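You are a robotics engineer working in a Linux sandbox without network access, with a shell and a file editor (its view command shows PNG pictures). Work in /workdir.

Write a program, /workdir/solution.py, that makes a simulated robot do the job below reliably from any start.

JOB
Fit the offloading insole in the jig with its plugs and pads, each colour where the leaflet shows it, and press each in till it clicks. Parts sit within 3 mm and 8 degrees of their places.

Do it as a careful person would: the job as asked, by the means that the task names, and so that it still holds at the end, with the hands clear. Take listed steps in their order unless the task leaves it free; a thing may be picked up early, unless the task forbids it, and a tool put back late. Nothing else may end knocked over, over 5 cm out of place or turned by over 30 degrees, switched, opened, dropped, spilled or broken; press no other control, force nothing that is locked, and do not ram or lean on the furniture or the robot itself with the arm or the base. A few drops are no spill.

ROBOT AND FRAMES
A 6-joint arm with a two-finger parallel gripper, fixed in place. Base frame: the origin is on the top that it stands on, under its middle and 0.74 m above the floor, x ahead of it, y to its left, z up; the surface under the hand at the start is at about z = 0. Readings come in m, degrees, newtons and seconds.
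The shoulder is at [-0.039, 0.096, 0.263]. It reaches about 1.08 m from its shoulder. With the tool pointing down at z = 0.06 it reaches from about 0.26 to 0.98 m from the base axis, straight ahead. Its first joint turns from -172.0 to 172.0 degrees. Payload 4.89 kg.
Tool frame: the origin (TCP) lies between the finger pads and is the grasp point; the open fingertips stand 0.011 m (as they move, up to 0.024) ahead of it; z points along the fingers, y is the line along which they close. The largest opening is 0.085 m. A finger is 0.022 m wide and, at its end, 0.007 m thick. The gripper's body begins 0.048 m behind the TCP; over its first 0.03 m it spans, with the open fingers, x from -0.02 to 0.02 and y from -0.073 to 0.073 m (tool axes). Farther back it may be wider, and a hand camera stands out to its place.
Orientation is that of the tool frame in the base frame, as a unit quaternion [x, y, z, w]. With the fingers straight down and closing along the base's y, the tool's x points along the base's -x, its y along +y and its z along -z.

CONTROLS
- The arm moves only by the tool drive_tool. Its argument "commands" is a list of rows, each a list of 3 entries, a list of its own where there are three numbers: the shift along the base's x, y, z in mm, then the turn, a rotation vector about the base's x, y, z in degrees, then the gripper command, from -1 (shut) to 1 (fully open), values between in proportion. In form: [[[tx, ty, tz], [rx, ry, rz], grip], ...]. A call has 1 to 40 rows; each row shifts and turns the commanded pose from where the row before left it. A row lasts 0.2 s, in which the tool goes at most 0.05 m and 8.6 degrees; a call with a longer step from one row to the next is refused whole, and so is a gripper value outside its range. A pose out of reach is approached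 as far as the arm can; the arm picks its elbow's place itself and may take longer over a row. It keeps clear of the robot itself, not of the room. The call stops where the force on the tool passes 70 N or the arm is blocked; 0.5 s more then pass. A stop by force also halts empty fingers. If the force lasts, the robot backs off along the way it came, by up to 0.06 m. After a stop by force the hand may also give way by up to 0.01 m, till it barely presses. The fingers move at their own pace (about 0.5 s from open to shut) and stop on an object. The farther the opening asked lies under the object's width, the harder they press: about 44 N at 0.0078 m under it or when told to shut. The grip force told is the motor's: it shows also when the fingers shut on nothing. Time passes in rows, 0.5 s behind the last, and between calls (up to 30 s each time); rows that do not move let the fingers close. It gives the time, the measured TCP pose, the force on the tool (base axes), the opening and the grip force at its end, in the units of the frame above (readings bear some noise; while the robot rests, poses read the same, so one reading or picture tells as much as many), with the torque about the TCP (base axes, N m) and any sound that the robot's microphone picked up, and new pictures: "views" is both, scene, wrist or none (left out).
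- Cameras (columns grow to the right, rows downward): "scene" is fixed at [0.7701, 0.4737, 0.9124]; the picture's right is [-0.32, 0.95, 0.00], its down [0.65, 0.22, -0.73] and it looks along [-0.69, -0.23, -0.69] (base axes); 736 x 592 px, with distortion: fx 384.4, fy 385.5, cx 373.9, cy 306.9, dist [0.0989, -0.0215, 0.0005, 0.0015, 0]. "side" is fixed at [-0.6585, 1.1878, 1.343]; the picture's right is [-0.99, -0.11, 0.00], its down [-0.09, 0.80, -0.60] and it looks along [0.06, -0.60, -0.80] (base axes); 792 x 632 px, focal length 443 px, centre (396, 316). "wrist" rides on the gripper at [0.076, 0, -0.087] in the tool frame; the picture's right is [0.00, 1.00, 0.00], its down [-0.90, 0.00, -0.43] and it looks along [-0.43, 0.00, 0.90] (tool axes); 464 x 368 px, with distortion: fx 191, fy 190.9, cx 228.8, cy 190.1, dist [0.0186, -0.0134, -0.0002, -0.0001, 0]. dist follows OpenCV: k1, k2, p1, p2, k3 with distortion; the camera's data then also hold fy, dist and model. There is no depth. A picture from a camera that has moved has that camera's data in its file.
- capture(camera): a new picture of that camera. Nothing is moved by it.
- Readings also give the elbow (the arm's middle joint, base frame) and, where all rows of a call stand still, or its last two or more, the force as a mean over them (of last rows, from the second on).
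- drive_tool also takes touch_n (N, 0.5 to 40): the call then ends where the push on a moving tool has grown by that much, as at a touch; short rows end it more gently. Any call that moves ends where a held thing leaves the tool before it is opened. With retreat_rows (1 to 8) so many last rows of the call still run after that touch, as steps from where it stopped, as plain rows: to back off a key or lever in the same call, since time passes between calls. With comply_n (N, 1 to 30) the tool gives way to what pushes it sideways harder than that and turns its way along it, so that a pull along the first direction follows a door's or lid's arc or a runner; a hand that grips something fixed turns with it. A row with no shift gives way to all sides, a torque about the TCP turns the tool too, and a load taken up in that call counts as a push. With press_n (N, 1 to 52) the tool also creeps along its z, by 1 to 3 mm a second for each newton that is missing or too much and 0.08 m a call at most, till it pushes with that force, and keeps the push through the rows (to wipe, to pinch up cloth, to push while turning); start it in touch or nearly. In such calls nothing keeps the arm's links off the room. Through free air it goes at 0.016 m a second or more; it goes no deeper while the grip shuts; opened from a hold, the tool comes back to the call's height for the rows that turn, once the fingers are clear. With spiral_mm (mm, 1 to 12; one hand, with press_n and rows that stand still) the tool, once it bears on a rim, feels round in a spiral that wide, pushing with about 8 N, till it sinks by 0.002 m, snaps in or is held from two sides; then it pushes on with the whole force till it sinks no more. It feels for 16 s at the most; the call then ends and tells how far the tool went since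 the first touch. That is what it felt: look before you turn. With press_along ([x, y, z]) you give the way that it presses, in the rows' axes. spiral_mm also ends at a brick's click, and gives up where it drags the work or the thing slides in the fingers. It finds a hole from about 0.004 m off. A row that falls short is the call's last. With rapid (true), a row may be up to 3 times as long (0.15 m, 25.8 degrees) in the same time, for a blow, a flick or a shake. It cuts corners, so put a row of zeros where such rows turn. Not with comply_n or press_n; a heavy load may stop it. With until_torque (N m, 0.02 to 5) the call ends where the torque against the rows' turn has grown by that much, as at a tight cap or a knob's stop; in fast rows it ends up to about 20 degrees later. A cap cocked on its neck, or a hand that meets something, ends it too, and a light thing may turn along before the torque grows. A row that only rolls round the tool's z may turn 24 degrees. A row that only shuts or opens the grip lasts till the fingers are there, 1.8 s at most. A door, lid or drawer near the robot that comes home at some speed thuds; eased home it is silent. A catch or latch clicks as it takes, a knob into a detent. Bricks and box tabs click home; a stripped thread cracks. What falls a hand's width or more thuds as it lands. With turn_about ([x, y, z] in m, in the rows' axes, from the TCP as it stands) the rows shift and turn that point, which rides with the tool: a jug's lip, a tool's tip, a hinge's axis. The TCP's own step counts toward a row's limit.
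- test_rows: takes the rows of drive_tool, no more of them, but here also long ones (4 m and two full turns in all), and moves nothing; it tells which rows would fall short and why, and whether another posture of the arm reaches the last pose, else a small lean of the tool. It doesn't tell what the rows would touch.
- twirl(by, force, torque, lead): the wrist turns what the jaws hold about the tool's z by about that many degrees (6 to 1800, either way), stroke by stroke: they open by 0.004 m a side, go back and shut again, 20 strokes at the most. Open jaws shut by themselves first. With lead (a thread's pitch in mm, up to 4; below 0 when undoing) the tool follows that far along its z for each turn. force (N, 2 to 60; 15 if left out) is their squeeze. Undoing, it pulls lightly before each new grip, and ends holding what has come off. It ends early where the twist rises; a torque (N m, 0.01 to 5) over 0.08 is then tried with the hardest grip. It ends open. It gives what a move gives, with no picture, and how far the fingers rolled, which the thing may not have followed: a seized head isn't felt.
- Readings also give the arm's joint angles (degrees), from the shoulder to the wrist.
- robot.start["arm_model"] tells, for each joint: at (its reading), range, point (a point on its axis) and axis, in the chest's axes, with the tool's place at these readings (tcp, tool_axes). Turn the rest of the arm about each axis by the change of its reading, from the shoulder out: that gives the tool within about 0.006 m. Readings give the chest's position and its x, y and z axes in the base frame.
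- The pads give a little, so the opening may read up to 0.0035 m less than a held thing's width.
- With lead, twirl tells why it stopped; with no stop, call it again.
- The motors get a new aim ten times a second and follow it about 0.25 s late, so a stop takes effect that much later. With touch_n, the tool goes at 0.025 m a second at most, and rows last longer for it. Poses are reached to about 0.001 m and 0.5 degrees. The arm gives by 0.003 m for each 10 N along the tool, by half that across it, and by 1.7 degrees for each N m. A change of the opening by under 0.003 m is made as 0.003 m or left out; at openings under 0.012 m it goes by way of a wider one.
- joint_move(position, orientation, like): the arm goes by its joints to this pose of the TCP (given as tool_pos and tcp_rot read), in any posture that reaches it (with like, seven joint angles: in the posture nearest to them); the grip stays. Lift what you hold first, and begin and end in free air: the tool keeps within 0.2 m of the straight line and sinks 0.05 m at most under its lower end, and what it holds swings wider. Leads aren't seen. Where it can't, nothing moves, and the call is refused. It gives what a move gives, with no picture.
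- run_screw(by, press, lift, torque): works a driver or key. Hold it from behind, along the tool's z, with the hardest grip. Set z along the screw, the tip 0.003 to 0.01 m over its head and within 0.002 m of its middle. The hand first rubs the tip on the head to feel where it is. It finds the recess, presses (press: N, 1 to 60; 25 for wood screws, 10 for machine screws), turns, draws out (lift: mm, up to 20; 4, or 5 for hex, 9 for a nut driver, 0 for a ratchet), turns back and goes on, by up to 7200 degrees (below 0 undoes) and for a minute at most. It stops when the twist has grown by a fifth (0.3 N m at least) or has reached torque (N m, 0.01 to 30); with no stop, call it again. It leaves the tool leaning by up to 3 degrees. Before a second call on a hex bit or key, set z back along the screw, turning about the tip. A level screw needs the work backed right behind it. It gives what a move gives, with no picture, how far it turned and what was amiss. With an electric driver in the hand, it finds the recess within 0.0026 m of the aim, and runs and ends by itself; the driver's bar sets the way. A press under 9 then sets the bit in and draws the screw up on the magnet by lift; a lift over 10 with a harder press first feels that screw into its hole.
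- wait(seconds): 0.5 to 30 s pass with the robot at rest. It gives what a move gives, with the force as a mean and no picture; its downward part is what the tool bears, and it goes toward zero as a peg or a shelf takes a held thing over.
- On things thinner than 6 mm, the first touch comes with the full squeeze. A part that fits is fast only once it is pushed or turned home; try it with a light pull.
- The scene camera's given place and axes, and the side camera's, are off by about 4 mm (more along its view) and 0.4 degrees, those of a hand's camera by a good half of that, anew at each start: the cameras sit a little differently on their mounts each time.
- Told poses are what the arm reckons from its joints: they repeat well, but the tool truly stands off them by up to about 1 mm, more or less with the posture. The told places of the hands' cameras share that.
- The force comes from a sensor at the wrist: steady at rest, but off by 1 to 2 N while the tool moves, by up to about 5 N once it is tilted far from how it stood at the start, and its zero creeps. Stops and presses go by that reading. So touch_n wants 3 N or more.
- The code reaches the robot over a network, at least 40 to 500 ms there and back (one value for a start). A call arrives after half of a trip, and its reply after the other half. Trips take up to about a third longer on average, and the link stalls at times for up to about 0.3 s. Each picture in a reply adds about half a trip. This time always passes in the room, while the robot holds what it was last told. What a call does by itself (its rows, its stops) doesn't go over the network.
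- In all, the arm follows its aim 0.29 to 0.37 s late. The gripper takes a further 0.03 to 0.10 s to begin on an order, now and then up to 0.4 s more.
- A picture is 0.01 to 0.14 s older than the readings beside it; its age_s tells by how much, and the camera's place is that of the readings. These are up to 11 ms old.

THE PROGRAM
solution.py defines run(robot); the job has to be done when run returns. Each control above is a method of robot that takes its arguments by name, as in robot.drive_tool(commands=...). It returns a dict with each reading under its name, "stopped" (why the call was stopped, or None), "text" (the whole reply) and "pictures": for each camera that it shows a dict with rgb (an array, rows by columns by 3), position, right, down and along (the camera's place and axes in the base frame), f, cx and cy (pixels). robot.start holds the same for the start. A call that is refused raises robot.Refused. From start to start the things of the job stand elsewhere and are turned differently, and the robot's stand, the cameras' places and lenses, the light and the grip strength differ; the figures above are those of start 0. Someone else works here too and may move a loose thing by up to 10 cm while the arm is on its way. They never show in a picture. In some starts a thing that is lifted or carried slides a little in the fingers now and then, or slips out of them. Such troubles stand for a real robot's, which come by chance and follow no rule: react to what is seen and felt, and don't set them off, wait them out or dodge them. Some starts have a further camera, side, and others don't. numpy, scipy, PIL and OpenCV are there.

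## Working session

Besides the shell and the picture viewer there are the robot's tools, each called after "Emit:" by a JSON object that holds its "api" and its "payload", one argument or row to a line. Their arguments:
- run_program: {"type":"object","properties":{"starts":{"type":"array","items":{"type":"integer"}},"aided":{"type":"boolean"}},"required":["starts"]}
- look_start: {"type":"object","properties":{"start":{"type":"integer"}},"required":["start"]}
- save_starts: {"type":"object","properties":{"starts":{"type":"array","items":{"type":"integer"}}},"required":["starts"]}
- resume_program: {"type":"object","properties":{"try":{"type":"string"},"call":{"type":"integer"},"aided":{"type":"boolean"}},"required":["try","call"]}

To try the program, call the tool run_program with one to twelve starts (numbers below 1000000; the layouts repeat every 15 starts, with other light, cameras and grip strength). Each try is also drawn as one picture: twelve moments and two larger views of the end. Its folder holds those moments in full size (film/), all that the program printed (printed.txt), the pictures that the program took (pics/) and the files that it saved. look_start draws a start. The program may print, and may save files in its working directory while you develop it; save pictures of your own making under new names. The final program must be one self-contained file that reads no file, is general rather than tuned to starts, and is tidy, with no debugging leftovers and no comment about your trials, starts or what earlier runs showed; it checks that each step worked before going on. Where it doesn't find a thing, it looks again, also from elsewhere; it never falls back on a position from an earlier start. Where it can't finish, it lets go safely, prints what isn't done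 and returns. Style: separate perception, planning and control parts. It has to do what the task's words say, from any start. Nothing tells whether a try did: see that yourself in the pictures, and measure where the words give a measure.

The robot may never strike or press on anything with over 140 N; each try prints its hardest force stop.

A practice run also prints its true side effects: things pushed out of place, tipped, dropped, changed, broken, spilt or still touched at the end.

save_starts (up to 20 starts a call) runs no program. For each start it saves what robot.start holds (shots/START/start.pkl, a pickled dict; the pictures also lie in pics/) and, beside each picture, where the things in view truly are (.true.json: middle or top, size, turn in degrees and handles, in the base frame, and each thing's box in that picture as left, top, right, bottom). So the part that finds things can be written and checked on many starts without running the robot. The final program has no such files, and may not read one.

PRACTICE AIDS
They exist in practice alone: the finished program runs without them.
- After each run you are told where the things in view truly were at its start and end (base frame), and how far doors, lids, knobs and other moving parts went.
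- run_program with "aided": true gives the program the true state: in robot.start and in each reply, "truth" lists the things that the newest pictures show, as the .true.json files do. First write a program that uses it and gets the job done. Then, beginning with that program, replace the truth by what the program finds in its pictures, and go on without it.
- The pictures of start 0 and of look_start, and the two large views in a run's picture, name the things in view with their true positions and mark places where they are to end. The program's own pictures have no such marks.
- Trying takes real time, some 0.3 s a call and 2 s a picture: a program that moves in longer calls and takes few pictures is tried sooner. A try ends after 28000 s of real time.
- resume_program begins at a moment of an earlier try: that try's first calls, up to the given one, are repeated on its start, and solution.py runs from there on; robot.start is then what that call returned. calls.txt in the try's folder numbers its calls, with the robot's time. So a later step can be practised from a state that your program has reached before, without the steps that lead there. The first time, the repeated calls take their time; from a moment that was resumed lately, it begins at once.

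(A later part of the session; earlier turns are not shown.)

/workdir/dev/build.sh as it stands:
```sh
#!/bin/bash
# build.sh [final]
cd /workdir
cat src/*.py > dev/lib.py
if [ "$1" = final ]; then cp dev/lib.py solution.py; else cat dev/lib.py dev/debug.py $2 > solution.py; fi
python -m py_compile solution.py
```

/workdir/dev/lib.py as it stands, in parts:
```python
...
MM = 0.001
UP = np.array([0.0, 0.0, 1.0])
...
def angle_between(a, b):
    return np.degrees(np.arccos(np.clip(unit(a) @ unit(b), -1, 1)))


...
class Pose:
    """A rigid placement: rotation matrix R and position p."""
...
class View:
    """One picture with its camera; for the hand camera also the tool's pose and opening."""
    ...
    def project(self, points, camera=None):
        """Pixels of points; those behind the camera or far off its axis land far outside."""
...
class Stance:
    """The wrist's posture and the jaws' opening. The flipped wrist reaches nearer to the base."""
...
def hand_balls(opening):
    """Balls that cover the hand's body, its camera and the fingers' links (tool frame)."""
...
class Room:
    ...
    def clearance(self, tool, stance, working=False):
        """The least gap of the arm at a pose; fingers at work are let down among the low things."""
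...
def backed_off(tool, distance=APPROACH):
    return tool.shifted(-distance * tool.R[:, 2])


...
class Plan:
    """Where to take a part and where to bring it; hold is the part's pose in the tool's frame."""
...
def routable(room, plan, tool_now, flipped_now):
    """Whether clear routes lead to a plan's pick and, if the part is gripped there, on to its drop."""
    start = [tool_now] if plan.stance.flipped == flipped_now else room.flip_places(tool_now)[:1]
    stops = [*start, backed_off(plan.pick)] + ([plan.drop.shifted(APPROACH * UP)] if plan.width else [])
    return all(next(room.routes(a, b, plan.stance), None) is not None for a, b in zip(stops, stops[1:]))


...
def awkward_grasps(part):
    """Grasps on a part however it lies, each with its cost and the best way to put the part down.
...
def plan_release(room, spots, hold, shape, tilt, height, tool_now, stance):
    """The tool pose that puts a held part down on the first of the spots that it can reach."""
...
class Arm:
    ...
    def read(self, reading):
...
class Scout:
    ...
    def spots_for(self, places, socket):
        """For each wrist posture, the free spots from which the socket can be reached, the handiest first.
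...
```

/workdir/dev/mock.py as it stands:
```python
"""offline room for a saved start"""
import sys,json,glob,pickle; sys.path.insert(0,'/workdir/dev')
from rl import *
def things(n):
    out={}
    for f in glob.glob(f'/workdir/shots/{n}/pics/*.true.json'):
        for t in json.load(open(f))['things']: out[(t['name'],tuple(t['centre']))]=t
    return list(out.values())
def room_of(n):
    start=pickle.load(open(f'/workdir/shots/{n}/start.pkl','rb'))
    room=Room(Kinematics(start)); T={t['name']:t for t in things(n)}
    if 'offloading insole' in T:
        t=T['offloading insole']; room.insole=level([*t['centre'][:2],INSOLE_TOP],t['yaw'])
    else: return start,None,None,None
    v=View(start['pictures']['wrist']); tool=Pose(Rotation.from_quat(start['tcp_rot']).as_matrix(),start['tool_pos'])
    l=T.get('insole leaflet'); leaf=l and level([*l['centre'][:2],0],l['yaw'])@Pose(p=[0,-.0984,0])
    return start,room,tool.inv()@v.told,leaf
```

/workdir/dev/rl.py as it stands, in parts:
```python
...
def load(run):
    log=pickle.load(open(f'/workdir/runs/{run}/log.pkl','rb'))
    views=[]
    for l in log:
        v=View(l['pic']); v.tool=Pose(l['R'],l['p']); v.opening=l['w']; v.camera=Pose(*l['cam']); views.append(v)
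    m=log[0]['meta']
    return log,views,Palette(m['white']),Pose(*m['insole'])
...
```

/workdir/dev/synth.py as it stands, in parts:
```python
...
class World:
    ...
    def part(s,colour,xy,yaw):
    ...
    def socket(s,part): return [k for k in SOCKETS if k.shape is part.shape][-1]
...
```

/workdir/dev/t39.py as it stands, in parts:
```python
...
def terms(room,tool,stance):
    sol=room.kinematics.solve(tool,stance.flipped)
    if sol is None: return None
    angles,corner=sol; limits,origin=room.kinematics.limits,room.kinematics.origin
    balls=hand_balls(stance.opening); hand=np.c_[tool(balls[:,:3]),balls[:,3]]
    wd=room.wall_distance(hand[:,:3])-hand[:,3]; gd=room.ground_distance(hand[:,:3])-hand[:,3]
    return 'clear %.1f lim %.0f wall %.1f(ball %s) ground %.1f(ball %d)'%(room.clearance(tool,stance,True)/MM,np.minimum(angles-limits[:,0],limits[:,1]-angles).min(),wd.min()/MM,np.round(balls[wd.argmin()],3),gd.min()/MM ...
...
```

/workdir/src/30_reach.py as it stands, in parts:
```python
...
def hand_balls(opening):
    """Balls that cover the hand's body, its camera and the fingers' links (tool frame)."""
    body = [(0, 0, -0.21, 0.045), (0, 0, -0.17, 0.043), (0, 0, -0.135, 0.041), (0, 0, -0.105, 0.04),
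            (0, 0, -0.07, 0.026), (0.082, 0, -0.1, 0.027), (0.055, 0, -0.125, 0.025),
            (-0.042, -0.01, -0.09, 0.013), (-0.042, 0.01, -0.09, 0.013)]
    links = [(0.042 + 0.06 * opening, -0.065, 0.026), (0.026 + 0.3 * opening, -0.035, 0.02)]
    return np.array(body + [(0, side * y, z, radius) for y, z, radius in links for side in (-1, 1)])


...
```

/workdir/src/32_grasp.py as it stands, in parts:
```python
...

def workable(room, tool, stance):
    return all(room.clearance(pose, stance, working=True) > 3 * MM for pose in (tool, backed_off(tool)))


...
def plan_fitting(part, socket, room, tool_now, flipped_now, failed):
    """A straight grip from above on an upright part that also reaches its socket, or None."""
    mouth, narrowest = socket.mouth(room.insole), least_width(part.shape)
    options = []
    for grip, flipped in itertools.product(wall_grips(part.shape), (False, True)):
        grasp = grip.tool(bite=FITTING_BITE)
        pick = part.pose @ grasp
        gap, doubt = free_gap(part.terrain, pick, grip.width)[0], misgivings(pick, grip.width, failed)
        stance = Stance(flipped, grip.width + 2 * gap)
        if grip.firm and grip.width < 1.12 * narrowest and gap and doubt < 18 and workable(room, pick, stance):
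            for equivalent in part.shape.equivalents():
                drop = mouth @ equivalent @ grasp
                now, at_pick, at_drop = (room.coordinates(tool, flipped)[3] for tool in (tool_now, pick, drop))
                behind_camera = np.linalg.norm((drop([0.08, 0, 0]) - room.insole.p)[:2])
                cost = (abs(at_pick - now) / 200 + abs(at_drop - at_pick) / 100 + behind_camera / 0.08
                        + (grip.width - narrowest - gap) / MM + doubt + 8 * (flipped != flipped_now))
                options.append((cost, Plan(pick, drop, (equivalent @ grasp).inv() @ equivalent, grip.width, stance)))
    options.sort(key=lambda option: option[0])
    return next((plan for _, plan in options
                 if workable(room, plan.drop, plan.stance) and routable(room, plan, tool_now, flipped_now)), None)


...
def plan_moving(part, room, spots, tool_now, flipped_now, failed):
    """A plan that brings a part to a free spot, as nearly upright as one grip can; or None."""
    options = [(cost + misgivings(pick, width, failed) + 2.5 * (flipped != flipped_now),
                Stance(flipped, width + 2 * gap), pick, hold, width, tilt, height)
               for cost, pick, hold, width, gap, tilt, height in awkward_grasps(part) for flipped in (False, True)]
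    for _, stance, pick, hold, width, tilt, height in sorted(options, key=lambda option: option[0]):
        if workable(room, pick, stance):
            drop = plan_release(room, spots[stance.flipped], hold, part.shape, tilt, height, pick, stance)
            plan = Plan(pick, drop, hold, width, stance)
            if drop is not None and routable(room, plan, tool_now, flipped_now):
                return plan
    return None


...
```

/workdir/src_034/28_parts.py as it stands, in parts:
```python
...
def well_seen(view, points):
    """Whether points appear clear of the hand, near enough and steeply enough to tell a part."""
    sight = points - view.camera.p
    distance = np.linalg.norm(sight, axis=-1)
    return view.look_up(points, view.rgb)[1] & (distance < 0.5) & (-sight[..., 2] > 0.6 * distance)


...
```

```bash
cd /workdir/dev && cat rl.py | head -40 && cat > t40.py <<'E'
from rl import *
log=pickle.load(open('/workdir/runs/040_start127/log.pkl','rb'))
ims=[]
for i in (13,15,29,30):
    l=log[i-1]; v=View(l['pic']); v.camera=Pose(*l['cam']); im=np.uint8(v.rgb).copy()
    p=np.array([.1085,-.158,.013]); px=v.project(p); s=p-v.camera.p; print(i,px,np.linalg.norm(s),angle_between(s,-UP))
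    im=cv2.resize(im,None,fx=1.6,fy=1.6,interpolation=cv2.INTER_CUBIC)
    cv2.circle(im,tuple(np.int32(px*1.6)),22,(255,0,255),1); ims.append(im)
cv2.imwrite('/workdir/pics/v.png',np.vstack([np.hstack(ims[:2]),np.hstack(ims[2:])])[...,::-1])
E
python3 t40.py
```

```text
"""replay helpers"""
import sys,pickle; sys.path.insert(0,'/workdir/dev')
from lib import *
np.set_printoptions(precision=2, suppress=True, linewidth=200)
def load(run):
    log=pickle.load(open(f'/workdir/runs/{run}/log.pkl','rb'))
    views=[]
    for l in log:
        v=View(l['pic']); v.tool=Pose(l['R'],l['p']); v.opening=l['w']; v.camera=Pose(*l['cam']); views.append(v)
    m=log[0]['meta']
    return log,views,Palette(m['white']),Pose(*m['insole'])
def outlines_of(views,pal,colour,near):
    out=[]
    for v in views:
        px=v.project(np.array(near))
        bl=[b for b in find_blobs(v,pal,colour,v.hand_mask(),20)]
        b=min(bl,key=lambda b:np.linalg.norm(b.pixel-px))
        out.append(Outline(b,v.hand_mask()))
    return out
def draw(outlines,shape,poses,r=40,sc=5,out='/workdir/pics/v.png',cols=4):
    ims=[]
    for o in outlines:
        v=o.view; c=np.round(o.blob.pixel)
        im=cv2.getRectSubPix(np.ascontiguousarray(v.rgb[...,::-1].astype(np.uint8)),(2*r+1,2*r+1),tuple(map(float,c)))
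        im=cv2.resize(im,None,fx=sc,fy=sc,interpolation=cv2.INTER_CUBIC)
        f=lambda p:((p-c+r+.5)*sc-.5)
        for pose,col in zip(poses,[(255,0,0),(0,160,0),(255,0,255)]):
            h=cv2.convexHull(np.float32(f(v.project(pose(shape.points)))))
            cv2.polylines(im,[np.int32(h*16)],True,col,1,cv2.LINE_AA,4)
        for p,s in zip(f(o.points),o.sigma): cv2.circle(im,tuple(np.int32(p*16)),20,(0,0,0) if s<.3 else (255,255,255),-1,cv2.LINE_AA,4)
        ims.append(im)
    while len(ims)%cols: ims.append(ims[0]*0)
    im=np.vstack([np.hstack(ims[i:i+cols]) for i in range(0,len(ims),cols)])
    if out: cv2.imwrite(out,im)
    return im
13 [87.88 95.82] 0.29477825632451166 53.59627461243097
15 [-29.05  38.19] 0.2989550088247539 54.72543654123069
29 [452.93  15.22] 0.32100601677106155 44.3701154428424
30 [351.64 112.24] 0.21607409904715133 43.97364503774832
```

View /workdir/pics/v.png

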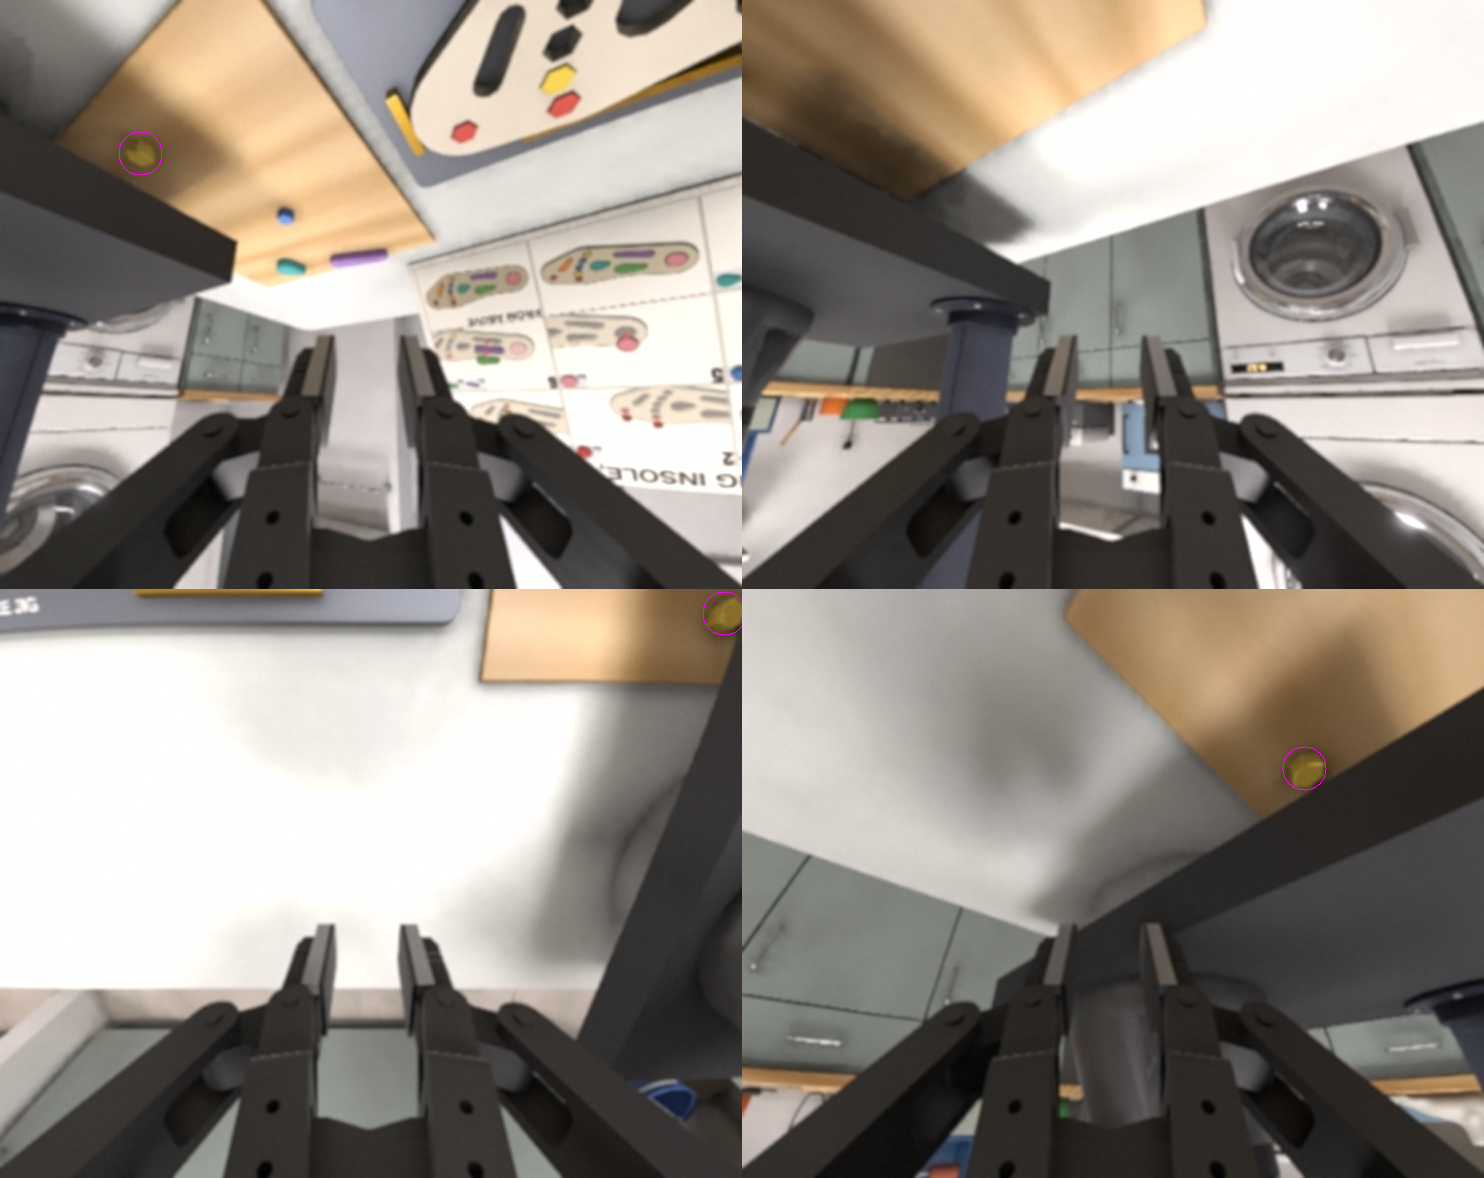

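```bash
cd /workdir && grep -n "REST_OPENING =\|MAX_OPENING =" src/*.py && python3 - <<'E'
p='src/28_parts.py'; s=open(p).read()
s=s.replace("(-sight[..., 2] > 0.6 * distance)","(-sight[..., 2] > 0.53 * distance)")
open(p,'w').write(s)
p='src/30_reach.py'; s=open(p).read()
s=s.replace("""    links = [(0.042 + 0.06 * opening, -0.065, 0.026), (0.026 + 0.3 * opening, -0.035, 0.02)]
""","""    links = [(0.049 + 0.1 * opening, -0.068, 0.019), (0.038 + 0.22 * opening, -0.05, 0.018),
             (0.026 + 0.3 * opening, -0.035, 0.019), (0.016, -0.05, 0.021)]
""")
open(p,'w').write(s)
E
dev/build.sh final; cd dev; python3 t38.py 7 "[(.155,-.183),(.108,-.158),(.12,-.14),(.1,-.14),(.1,-.18),(.07,-.17),(.07,-.19),(.11,-.1)]" &
python3 t38.py 0 "[(.185,-.052),(.16,-.03),(.14,-.03),(.135,-.1),(.11,-.07)]" > /tmp/o0.txt; python3 t39.py 7 "[(.108,-.158)]" >> /tmp/o0.txt; wait; cat /tmp/o0.txt
```

```text
src/10_kit.py:7:MAX_OPENING, REST_OPENING = 0.085, 0.026
(0.155, -0.183) edge 60 plate 3 n d0.18 s11 | n d0.14 s44 | n d0.18 s30 | n d0.18 s32 move lean 40 t 2.6
(0.108, -0.158) edge 35 plate -44 n d0.22 s49 | n d0.24 s55 | n d0.34 s49 | n d0.25 s49 NONE None t 28.5
(0.12, -0.14) edge 17 plate -32 n d0.22 s39 | n d0.24 s39 | n d0.24 s55 | n d0.25 s39 move lean 65 t 3.3
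(0.1, -0.14) edge 17 plate -52 n d0.22 s49 | n d0.24 s55 | n d0.34 s55 | n d0.25 s49 NONE None t 24.1
(0.1, -0.18) edge 57 plate -37 n d0.22 s44 | n d0.24 s49 | n d0.18 s55 | n d0.25 s44 move lean 67 t 2.9
(0.07, -0.17) edge 47 plate -47 n d0.22 s55 | n d0.24 s55 | n d0.24 s55 | n d0.25 s55 NONE None t 23.5
(0.07, -0.19) edge 67 plate -27 n d0.22 s39 | n d0.24 s39 | n d0.18 s55 | n d0.25 s39 move lean 67 t 3.2
(0.11, -0.1) edge -23 plate -42 n d0.22 s39 | n d0.34 s55 | n d0.24 s39 | n d0.25 s39 move lean 64 t 2.8
(0.185, -0.052) edge 60 plate 33 n d0.22 s11 | n d0.18 s32 | n d0.18 s32 | n d0.18 s32 move lean 40 t 2.5
(0.16, -0.03) edge 35 plate 8 n d0.18 s26 | n d0.24 s32 | n d0.24 s39 | n d0.18 s26 move lean 50 t 2.8
(0.14, -0.03) edge 15 plate -12 n d0.18 s26 | n d0.24 s39 | n d0.24 s39 | n d0.18 s26 move lean 60 t 2.8
(0.135, -0.1) edge 10 plate -17 n d0.18 s26 | n d0.24 s39 | n d0.24 s39 | n d0.18 s26 move lean 60 t 2.9
(0.11, -0.07) edge -15 plate -42 n d0.22 s39 | n d0.34 s55 | n d0.24 s39 | n d0.25 s39 NONE None t 6.4
(0.108, -0.158) 624
  cost 11.4 lean 67 dir 167 False [ 128. -163.   29.] [-6. -0. 25.] clear 4.2 lim 24 wall 4.6(ball [ 0.   -0.04 -0.05  0.02]) ground 4.2(ball 7)
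  cost 10.2 lean 68 dir -180 False [ 125. -157.   30.] [-9. -0. 22.] clear 3.6 lim 19 wall 3.7(ball [ 0.   -0.03 -0.04  0.02]) ground 3.6(ball 8)
  cost 6.3 lean 67 dir 167 False [ 124. -162.   30.] [-9. -0. 22.] clear 2.0 lim 24 wall 2.0(ball [ 0.   -0.04 -0.05  0.02]) ground 5.3(ball 7)
  cost 6.3 lean 67 dir 167 False [ 122. -161.   29.] [-8. -0. 20.] clear 1.7 lim 23 wall 1.7(ball [ 0.   -0.02 -0.05  0.02]) ground 4.5(ball 7)
```

```bash
cd /workdir/dev && cat > t41.py <<'E'
from synth import *
import importlib
src=open('t39.py').read().split("w=World")[0]; exec(src)
w=World(7); part=w.part('yellow',np.array(eval(sys.argv[1])),float(sys.argv[2])); k=w.socket(part); spots=w.scout.spots_for([part.position],k)
o=[(w.room.clearance(pick,Stance(f,width+2*gap),True),cost,pick,Stance(f,width+2*gap),hold,width,tilt,h) for cost,pick,hold,width,gap,tilt,h in awkward_grasps(part) if angle_between(pick.R[:,2],-UP)>45 for f in (False,True)]
o.sort(key=lambda e:-e[0])
for c,cost,pick,st,hold,width,tilt,h in o[:8]:
    print('cost %.1f lean %.0f dir %.0f'%(cost,angle_between(pick.R[:,2],-UP),np.degrees(np.arctan2(pick.R[1,2],pick.R[0,2]))),st.flipped,np.round(hold(part.shape.centre)/MM),terms(w.room,pick,st),'\n    back',terms(w.room,backed_off(pick),st))
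    drop=plan_release(w.room,spots[st.flipped],hold,part.shape,tilt,h,pick,st)
    print('    drop',drop and drop.p,drop and routable(w.room,Plan(pick,drop,hold,width,st),w.tool,w.flipped))
E
python3 t41.py "(.108,-.158)" 17;  python3 t41.py "(.108,-.158)" 40
```

```text
cost 11.4 lean 67 dir 167 False [-6. -0. 25.] clear 4.2 lim 24 wall 4.6(ball [ 0.   -0.04 -0.05  0.02]) ground 4.2(ball 7) 
    back clear 1.5 lim 28 wall 11.0(ball [ 0.   -0.03 -0.04  0.02]) ground 1.5(ball 8)
    drop [ 0.2  -0.34  0.03] True
cost 10.2 lean 68 dir -180 False [-9. -0. 22.] clear 3.6 lim 19 wall 3.7(ball [ 0.   -0.03 -0.04  0.02]) ground 3.6(ball 8) 
    back clear 2.8 lim 23 wall 14.6(ball [ 0.   -0.03 -0.04  0.02]) ground 2.8(ball 8)
    drop [ 0.19 -0.29  0.03] True
cost 6.3 lean 67 dir 167 False [-9. -0. 22.] clear 2.0 lim 24 wall 2.0(ball [ 0.   -0.04 -0.05  0.02]) ground 5.3(ball 7) 
    back clear 5.3 lim 28 wall 7.3(ball [ 0.   -0.03 -0.04  0.02]) ground 5.3(ball 8)
    drop [ 0.19 -0.29  0.03] True
cost 6.3 lean 67 dir 167 False [-8. -0. 20.] clear 1.7 lim 23 wall 1.7(ball [ 0.   -0.02 -0.05  0.02]) ground 4.5(ball 7) 
    back clear 6.1 lim 27 wall 6.1(ball [ 0.   -0.03 -0.04  0.02]) ground 6.7(ball 8)
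    drop [ 0.19 -0.29  0.03] True
cost 8.0 lean 64 dir 167 False [-6.  0. 24.] clear 0.7 lim 22 wall 0.7(ball [ 0.   -0.04 -0.05  0.02]) ground 10.0(ball 7) 
    back clear 6.7 lim 26 wall 6.7(ball [ 0.   -0.03 -0.04  0.02]) ground 7.3(ball 8)
    drop [ 0.2  -0.33  0.03] True
cost 12.9 lean 65 dir -180 False [-9. -0. 23.] clear 0.4 lim 17 wall 0.4(ball [ 0.   -0.03 -0.04  0.02]) ground 9.8(ball 8) 
    back clear 6.9 lim 21 wall 12.0(ball [ 0.   -0.03 -0.04  0.02]) ground 6.9(ball 8)
    drop [ 0.19 -0.29  0.03] True
cost 10.2 lean 68 dir 154 False [-9. -0. 22.] clear 0.4 lim 28 wall 0.4(ball [ 0.   -0.02 -0.05  0.02]) ground 3.6(ball 7) 
    back clear 1.5 lim 32 wall 1.5(ball [ 0.   -0.03 -0.04  0.02]) ground 12.3(ball 8)
    drop [ 0.17 -0.29  0.03] True
cost 6.7 lean 70 dir 107 False [-8.  0. 22.] clear -0.8 lim 36 wall -0.4(ball [ 0.    0.   -0.07  0.03]) ground -0.8(ball 7) 
    back clear 2.3 lim 40 wall 2.3(ball [ 0.    0.03 -0.04  0.02]) ground 9.5(ball 7)
    drop [ 0.19 -0.29  0.03] True
cost 10.4 lean 67 dir 160 False [-6. -0. 25.] clear 2.6 lim 26 wall 2.6(ball [ 0.   -0.04 -0.05  0.02]) ground 4.2(ball 7) 
    back clear 5.1 lim 30 wall 5.4(ball [ 0.   -0.03 -0.04  0.02]) ground 5.1(ball 8)
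    drop [ 0.17 -0.3   0.03] True
cost 10.2 lean 68 dir 177 False [-9. -0. 22.] clear 2.4 lim 21 wall 4.1(ball [ 0.    0.03 -0.04  0.02]) ground 3.6(ball 7) 
    back clear 3.3 lim 25 wall 16.1(ball [ 0.    0.03 -0.04  0.02]) ground 3.3(ball 7)
    drop [ 0.19 -0.29  0.03] True
cost 9.2 lean 68 dir 173 False [-9.  0. 22.] clear 2.0 lim 22 wall 2.0(ball [ 0.   -0.04 -0.05  0.02]) ground 3.6(ball 8) 
    back clear 2.9 lim 26 wall 10.7(ball [ 0.   -0.03 -0.04  0.02]) ground 2.9(ball 8)
    drop [ 0.19 -0.29  0.03] True
cost 12.9 lean 65 dir 177 False [-9. -0. 23.] clear 0.8 lim 19 wall 0.8(ball [ 0.    0.03 -0.04  0.02]) ground 9.8(ball 7) 
    back clear 7.4 lim 23 wall 13.5(ball [ 0.    0.03 -0.04  0.02]) ground 7.4(ball 7)
    drop [ 0.19 -0.29  0.03] True
cost 5.3 lean 67 dir 160 False [-9.  0. 22.] clear -0.1 lim 26 wall -0.1(ball [ 0.   -0.02 -0.05  0.02]) ground 5.3(ball 7) 
    back clear 1.9 lim 30 wall 1.9(ball [ 0.   -0.03 -0.04  0.02]) ground 8.8(ball 8)
    drop [ 0.17 -0.29  0.03] True
cost 5.3 lean 67 dir 160 False [-9. -0. 20.] clear -0.1 lim 25 wall -0.1(ball [ 0.   -0.02 -0.05  0.02]) ground 4.6(ball 7) 
    back clear 1.1 lim 30 wall 1.1(ball [ 0.   -0.03 -0.04  0.02]) ground 10.2(ball 8)
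    drop [ 0.18 -0.29  0.03] True
cost 9.2 lean 68 dir 147 False [-9.  0. 22.] clear -0.5 lim 29 wall -0.5(ball [ 0.   -0.02 -0.05  0.02]) ground 3.6(ball 7) 
    back clear 0.6 lim 34 wall 0.6(ball [ 0.   -0.03 -0.04  0.02]) ground 15.0(ball 7)
    drop [ 0.19 -0.29  0.03] True
cost 5.7 lean 70 dir 100 False [-8.  0. 22.] clear -0.7 lim 36 wall 1.0(ball [ 0.    0.02 -0.05  0.02]) ground -0.7(ball 7) 
    back clear 2.2 lim 40 wall 2.2(ball [ 0.    0.03 -0.04  0.02]) ground 9.5(ball 7)
    drop [ 0.17 -0.29  0.03] True
```

```bash
cd /workdir/dev && cat > t42.py <<'E'
from rl import *
def cloud(op):
    L=.0575; y=.0502-(.085-op)/2; z=.0609+np.sqrt(L*L-(y-.0132)**2); J=np.array([y,z]); E=J+[.018,-.0065]
    D=np.array([.0306,.0549]); r=np.hypot(.0315,.00376); c=np.linalg.norm(np.array([.0682,.0984])-[.0621,.0511])
    a=np.radians(np.arange(-15,60,.1)); K=D+r*np.c_[np.cos(a),np.sin(a)]; K=K[np.argmin(abs(np.linalg.norm(K-E,axis=1)-c))]
    pts=[]
    for p,q,hx,rad in((D,K,.0135,.007),(K,E,.0135,.006),([.0132,.0609],J,.0195,.005)):
        for t in np.linspace(0,1,9):
            for b in np.radians(np.arange(0,360,30)):
                m=np.array(p)*(1-t)+np.array(q)*t+rad*np.array([np.cos(b),np.sin(b)])
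                pts+=[(sx*hx,sy*m[0],m[1]-.1387) for sx in(-1,1) for sy in(-1,1)]
    return np.array(pts),K
def old(op):
    body=[(0,0,-0.21,0.045),(0,0,-0.17,0.043),(0,0,-0.135,0.041),(0,0,-0.105,0.04),(0,0,-0.07,0.026)]
    return np.array(body+[(0,s*y,z,r) for y,z,r in[(0.042+0.06*op,-0.065,0.026),(0.026+0.3*op,-0.035,0.02)] for s in(-1,1)])
for op in(0,.024,.045):
    P,K=cloud(op); P=P[P[:,2]<-.03]
    for name,B in(('old',old(op)),('new',hand_balls(op))):
        d=(np.linalg.norm(P[:,None]-B[:,:3],axis=-1)-B[:,3]).min(axis=1)
        print(op,name,'knuckle',np.round(K-[0,.1387],3)*1e3,'worst out %.1f at'%(d.max()/MM),P[d.argmax()]/MM,'90%% %.1f'%(np.percentile(d,90)/MM))
E
python3 t42.py
```

```text
0 old knuckle [ 56. -64.] worst out 9.7 at [-19.5   -4.06 -30.22] 90% 4.0
0 new knuckle [ 56. -64.] worst out 9.2 at [-19.5   -4.06 -30.22] 90% 3.0
0.024 old knuckle [ 59. -70.] worst out 9.5 at [-19.5  -12.26 -42.09] 90% 4.6
0.024 new knuckle [ 59. -70.] worst out 6.7 at [-19.5  -14.56 -30.31] 90% 3.2
0.045 old knuckle [ 61. -75.] worst out 10.2 at [-19.5  -19.2  -46.01] 90% 4.3
0.045 new knuckle [ 61. -75.] worst out 7.4 at [-13.5  -42.06 -87.6 ] 90% 3.7
```

```bash
cd /workdir && python3 - <<'E'
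p='src/32_grasp.py'; s=open(p).read()
s=s.replace("""def workable(room, tool, stance):
    return all(room.clearance(pose, stance, working=True) > 3 * MM for pose in (tool, backed_off(tool)))
""","""def workable(room, tool, stance, margin=3 * MM):
    return all(room.clearance(pose, stance, working=True) > margin for pose in (tool, backed_off(tool)))
""")
s=s.replace("""    for _, stance, pick, hold, width, tilt, height in sorted(options, key=lambda option: option[0]):
        if workable(room, pick, stance):
""","""    options.sort(key=lambda option: option[0])
    for margin, (_, stance, pick, hold, width, tilt, height) in itertools.product((3 * MM, 1 * MM), options):
        if workable(room, pick, stance, margin):
""")
open(p,'w').write(s)
E
dev/build.sh dev dev/x_127.py && python3 -c "import solution"
```

```text
(no output)
```

Emit:
{"api": "resume_program", "payload": {
  "try": "034_start127",
  "call": 312
}}

```text
start 127: the program ran to its end; ended at 791 s after 120 calls; force stops 0; side effects: none; picture: runs/041_start127/film.png
truly, at the start (base frame, m): heel plug middle [0.869, -0.403, 0.011], turned 32.0 degrees; arch pad middle [0.789, -0.404, 0.014], turned -41.0 degrees; side wedge middle [0.16, -0.369, 0.014], turned -7.0 degrees; forefoot dome middle [0.071, -0.35, 0.015], turned 115.0 degrees; toe bar middle [0.822, -0.217, 0.014], turned -88.0 degrees; soft plug middle [-0.015, -0.313, 0.013], turned -144.0 degrees; medium plug middle [0.621, -0.368, 0.013], turned -163.0 degrees; firm plug middle [0.145, -0.265, 0.013], turned -114.0 degrees; firm plug middle [0.672, -0.19, 0.013], turned -165.0 degrees; medium plug middle [0.155, -0.183, 0.013], turned 160.0 degrees; soft plug middle [0.879, -0.227, 0.013], turned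 59.0 degrees; insole leaflet middle [0.41, -0.521, 0.133], turned -177.0 degrees; offloading insole middle [0.43, -0.221, 0.017], turned 180.0 degrees; insole jig middle [0.43, -0.225, 0.01], turned -180.0 degrees; insole right board middle [0.115, -0.258, 0.004], turned -180.0 degrees
truly, at the end (base frame, m): heel plug middle [0.869, -0.403, 0.011], turned 32.0 degrees; arch pad middle [0.789, -0.404, 0.014], turned -41.0 degrees; side wedge middle [0.16, -0.369, 0.014], turned -7.0 degrees; forefoot dome middle [0.071, -0.35, 0.015], turned 115.0 degrees; toe bar middle [0.822, -0.217, 0.014], turned -88.0 degrees; soft plug middle [0.314, -0.247, 0.019], turned -121.0 degrees; medium plug middle [0.364, -0.239, 0.019], turned 179.0 degrees; firm plug middle [0.145, -0.265, 0.013], turned -114.0 degrees; firm plug middle [0.672, -0.19, 0.013], turned -165.0 degrees; medium plug middle [0.38, -0.186, 0.019], turned -179.0 degrees; soft plug middle [0.367, -0.257, 0.019], turned 61.0 degrees; offloading insole middle [0.43, -0.221, 0.017], turned 180.0 degrees; insole jig middle [0.43, -0.225, 0.01], turned -180.0 degrees; insole right board middle [0.115, -0.258, 0.004], turned -180.0 degrees; insole leaflet middle [0.41, -0.521, 0.133], turned -177.0 degrees; insole left board middle [0.752, -0.26, 0.004], turned -180.0 degrees
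fit yellow [ 108.48 -158.14   13.05] yaw -18.7 tilt 0.0 misfit 0.67 low 7.5
[ 680.1 # 17]   way up 0.00 at 0.252
[ 685.8 # 18]   way up 0.00 at 0.251
[ 685.8 # 18]   refused [164.04 -33.48 149.1 ] lean 45 dip 45 head 179
[ 685.8 # 18]   refused [164.04 -33.48 149.1 ] lean 45 dip 45 head 179
[ 685.8 # 18]   refused [164.04 -33.48 149.1 ] lean 45 dip 45 head 179
[ 685.8 # 18]   explore 2 [  0.16  -0.29   0.15 179.07   0.73  44.99] [  0.16  -0.03   0.15 178.88   0.88  44.99]
[ 685.8 # 18]   refused [164.04 -33.48 149.1 ] lean 45 dip 45 head 179
[ 685.8 # 18]   explore 2 [  0.16  -0.29   0.15 179.07   0.73  44.99] [  0.16  -0.03   0.15 178.88   0.88  44.99]
[ 685.8 # 18]   refused [164.04 -33.48 149.1 ] lean 45 dip 45 head 179
[ 685.8 # 18]   explore 2 [  0.16  -0.29   0.15 179.07   0.73  44.99] [  0.16  -0.03   0.15 178.88   0.88  44.99]
[ 685.8 # 18]   refused [164.04 -33.48 149.1 ] lean 45 dip 45 head 179
[ 692.3 # 19]   way up 0.00 at 0.252
[ 692.3 # 19]   explore 2 [ 0.44 -0.14  0.18 50.    0.    0.  ] [  0.15  -0.16   0.04 -10.76   6.72  67.19]
[ 692.3 # 19]   explore 4 [  0.15  -0.16   0.04 -10.76   6.72  67.19] [  0.69  -0.28   0.06  19.24 -19.77  56.65]
[ 692.3 # 19]   move [ 126.3  -159.17   29.59] lean 68 dip -67 head -11 -> [ 694.53 -277.89   33.16] lean 60 dip -60 head 19 w 14.0 open 19.0 flipped False hold [-8.5  0.  22.8] result tilt 7
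[ 692.3 # 19] flip to False
[ 711.4 # 19]   explore 2 [ 0.44 -0.14  0.18 49.9  -0.2   0.16] [  0.15  -0.16   0.04 -10.76   6.72  67.19]
[ 722.2 # 19]   grip asked 7.0 reads 14.4 force 43
[ 723.9 # 19]   explore 4 [  0.15  -0.16   0.04 -10.76   6.72  67.19] [  0.69  -0.28   0.06  19.24 -19.77  56.65]
[ 740.7 # 20]   note [ 737.74 -263.21  110.11] lean 0 dip 0 head 19 yellow(0.577,-0.206)d2.7 yellow(0.679,-0.284)d0.2 blue(0.672,-0.189)d0.1 pink(0.866,-0.403)d0.3 green(0.788,-0.404)d0.3 orange(0.827,-0.220)d0.3
[ 754.0 # 23] fit yellow [ 679.28 -284.04   13.82] yaw -159.9 tilt 0.0 misfit 0.97 low 8.3
[ 754.0 # 23]   way up 1.27 at 0.061
[ 764.5 # 23]   grip asked 7.0 reads 14.1 force 43
[ 766.3 # 24]   held [-0.07 -0.27  0.13 -0.   -0.01 -0.12]
[ 771.4 # 25]   insole [-0.37 -0.03  0.1  -0.02  0.05 -0.06] share 0.85
[ 771.4 # 25]   held [ 0.17 -0.01  0.03  0.   -0.01 -1.11]
[ 776.6 # 25]   entry 4 [ 0.14 -0.58 -2.6   0.42] [0.6, 0.7, 0.2] [-0.06, 0.1, 0.02]
[ 784.4 # 25]   feel in bed_in short 3.7 [0.5, 0.3, 0.5]
[ 788.6 # 25]    ['heard: snap'] [-2.8, 4.1, 24.3] z 48.5
[ 790.5 # 25] clicked
[ 790.5 # 25] end; cpu 16
```

```bash
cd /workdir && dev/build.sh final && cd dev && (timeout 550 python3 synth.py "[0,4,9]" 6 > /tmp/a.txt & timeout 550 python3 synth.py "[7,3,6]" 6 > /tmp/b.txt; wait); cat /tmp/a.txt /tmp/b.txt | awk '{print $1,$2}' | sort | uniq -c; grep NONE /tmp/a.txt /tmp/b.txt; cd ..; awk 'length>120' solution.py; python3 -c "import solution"
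```

```text
     47 0 fit
     19 0 move
     53 3 fit
     13 3 move
     51 4 fit
     15 4 move
     55 6 fit
     11 6 move
     46 7 fit
     20 7 move
      1 9 NONE
     46 9 fit
     19 9 move
/tmp/a.txt:9 NONE blue 0.0101 -0.1959 -103.4 edge -14 plate -21 t 8.3
```

```bash
cd /workdir && rm -rf src_042 && cp -r src src_042 && md5sum solution.py
```

```text
4e411ed109f09155315dedfe8727d9ad  solution.py
```

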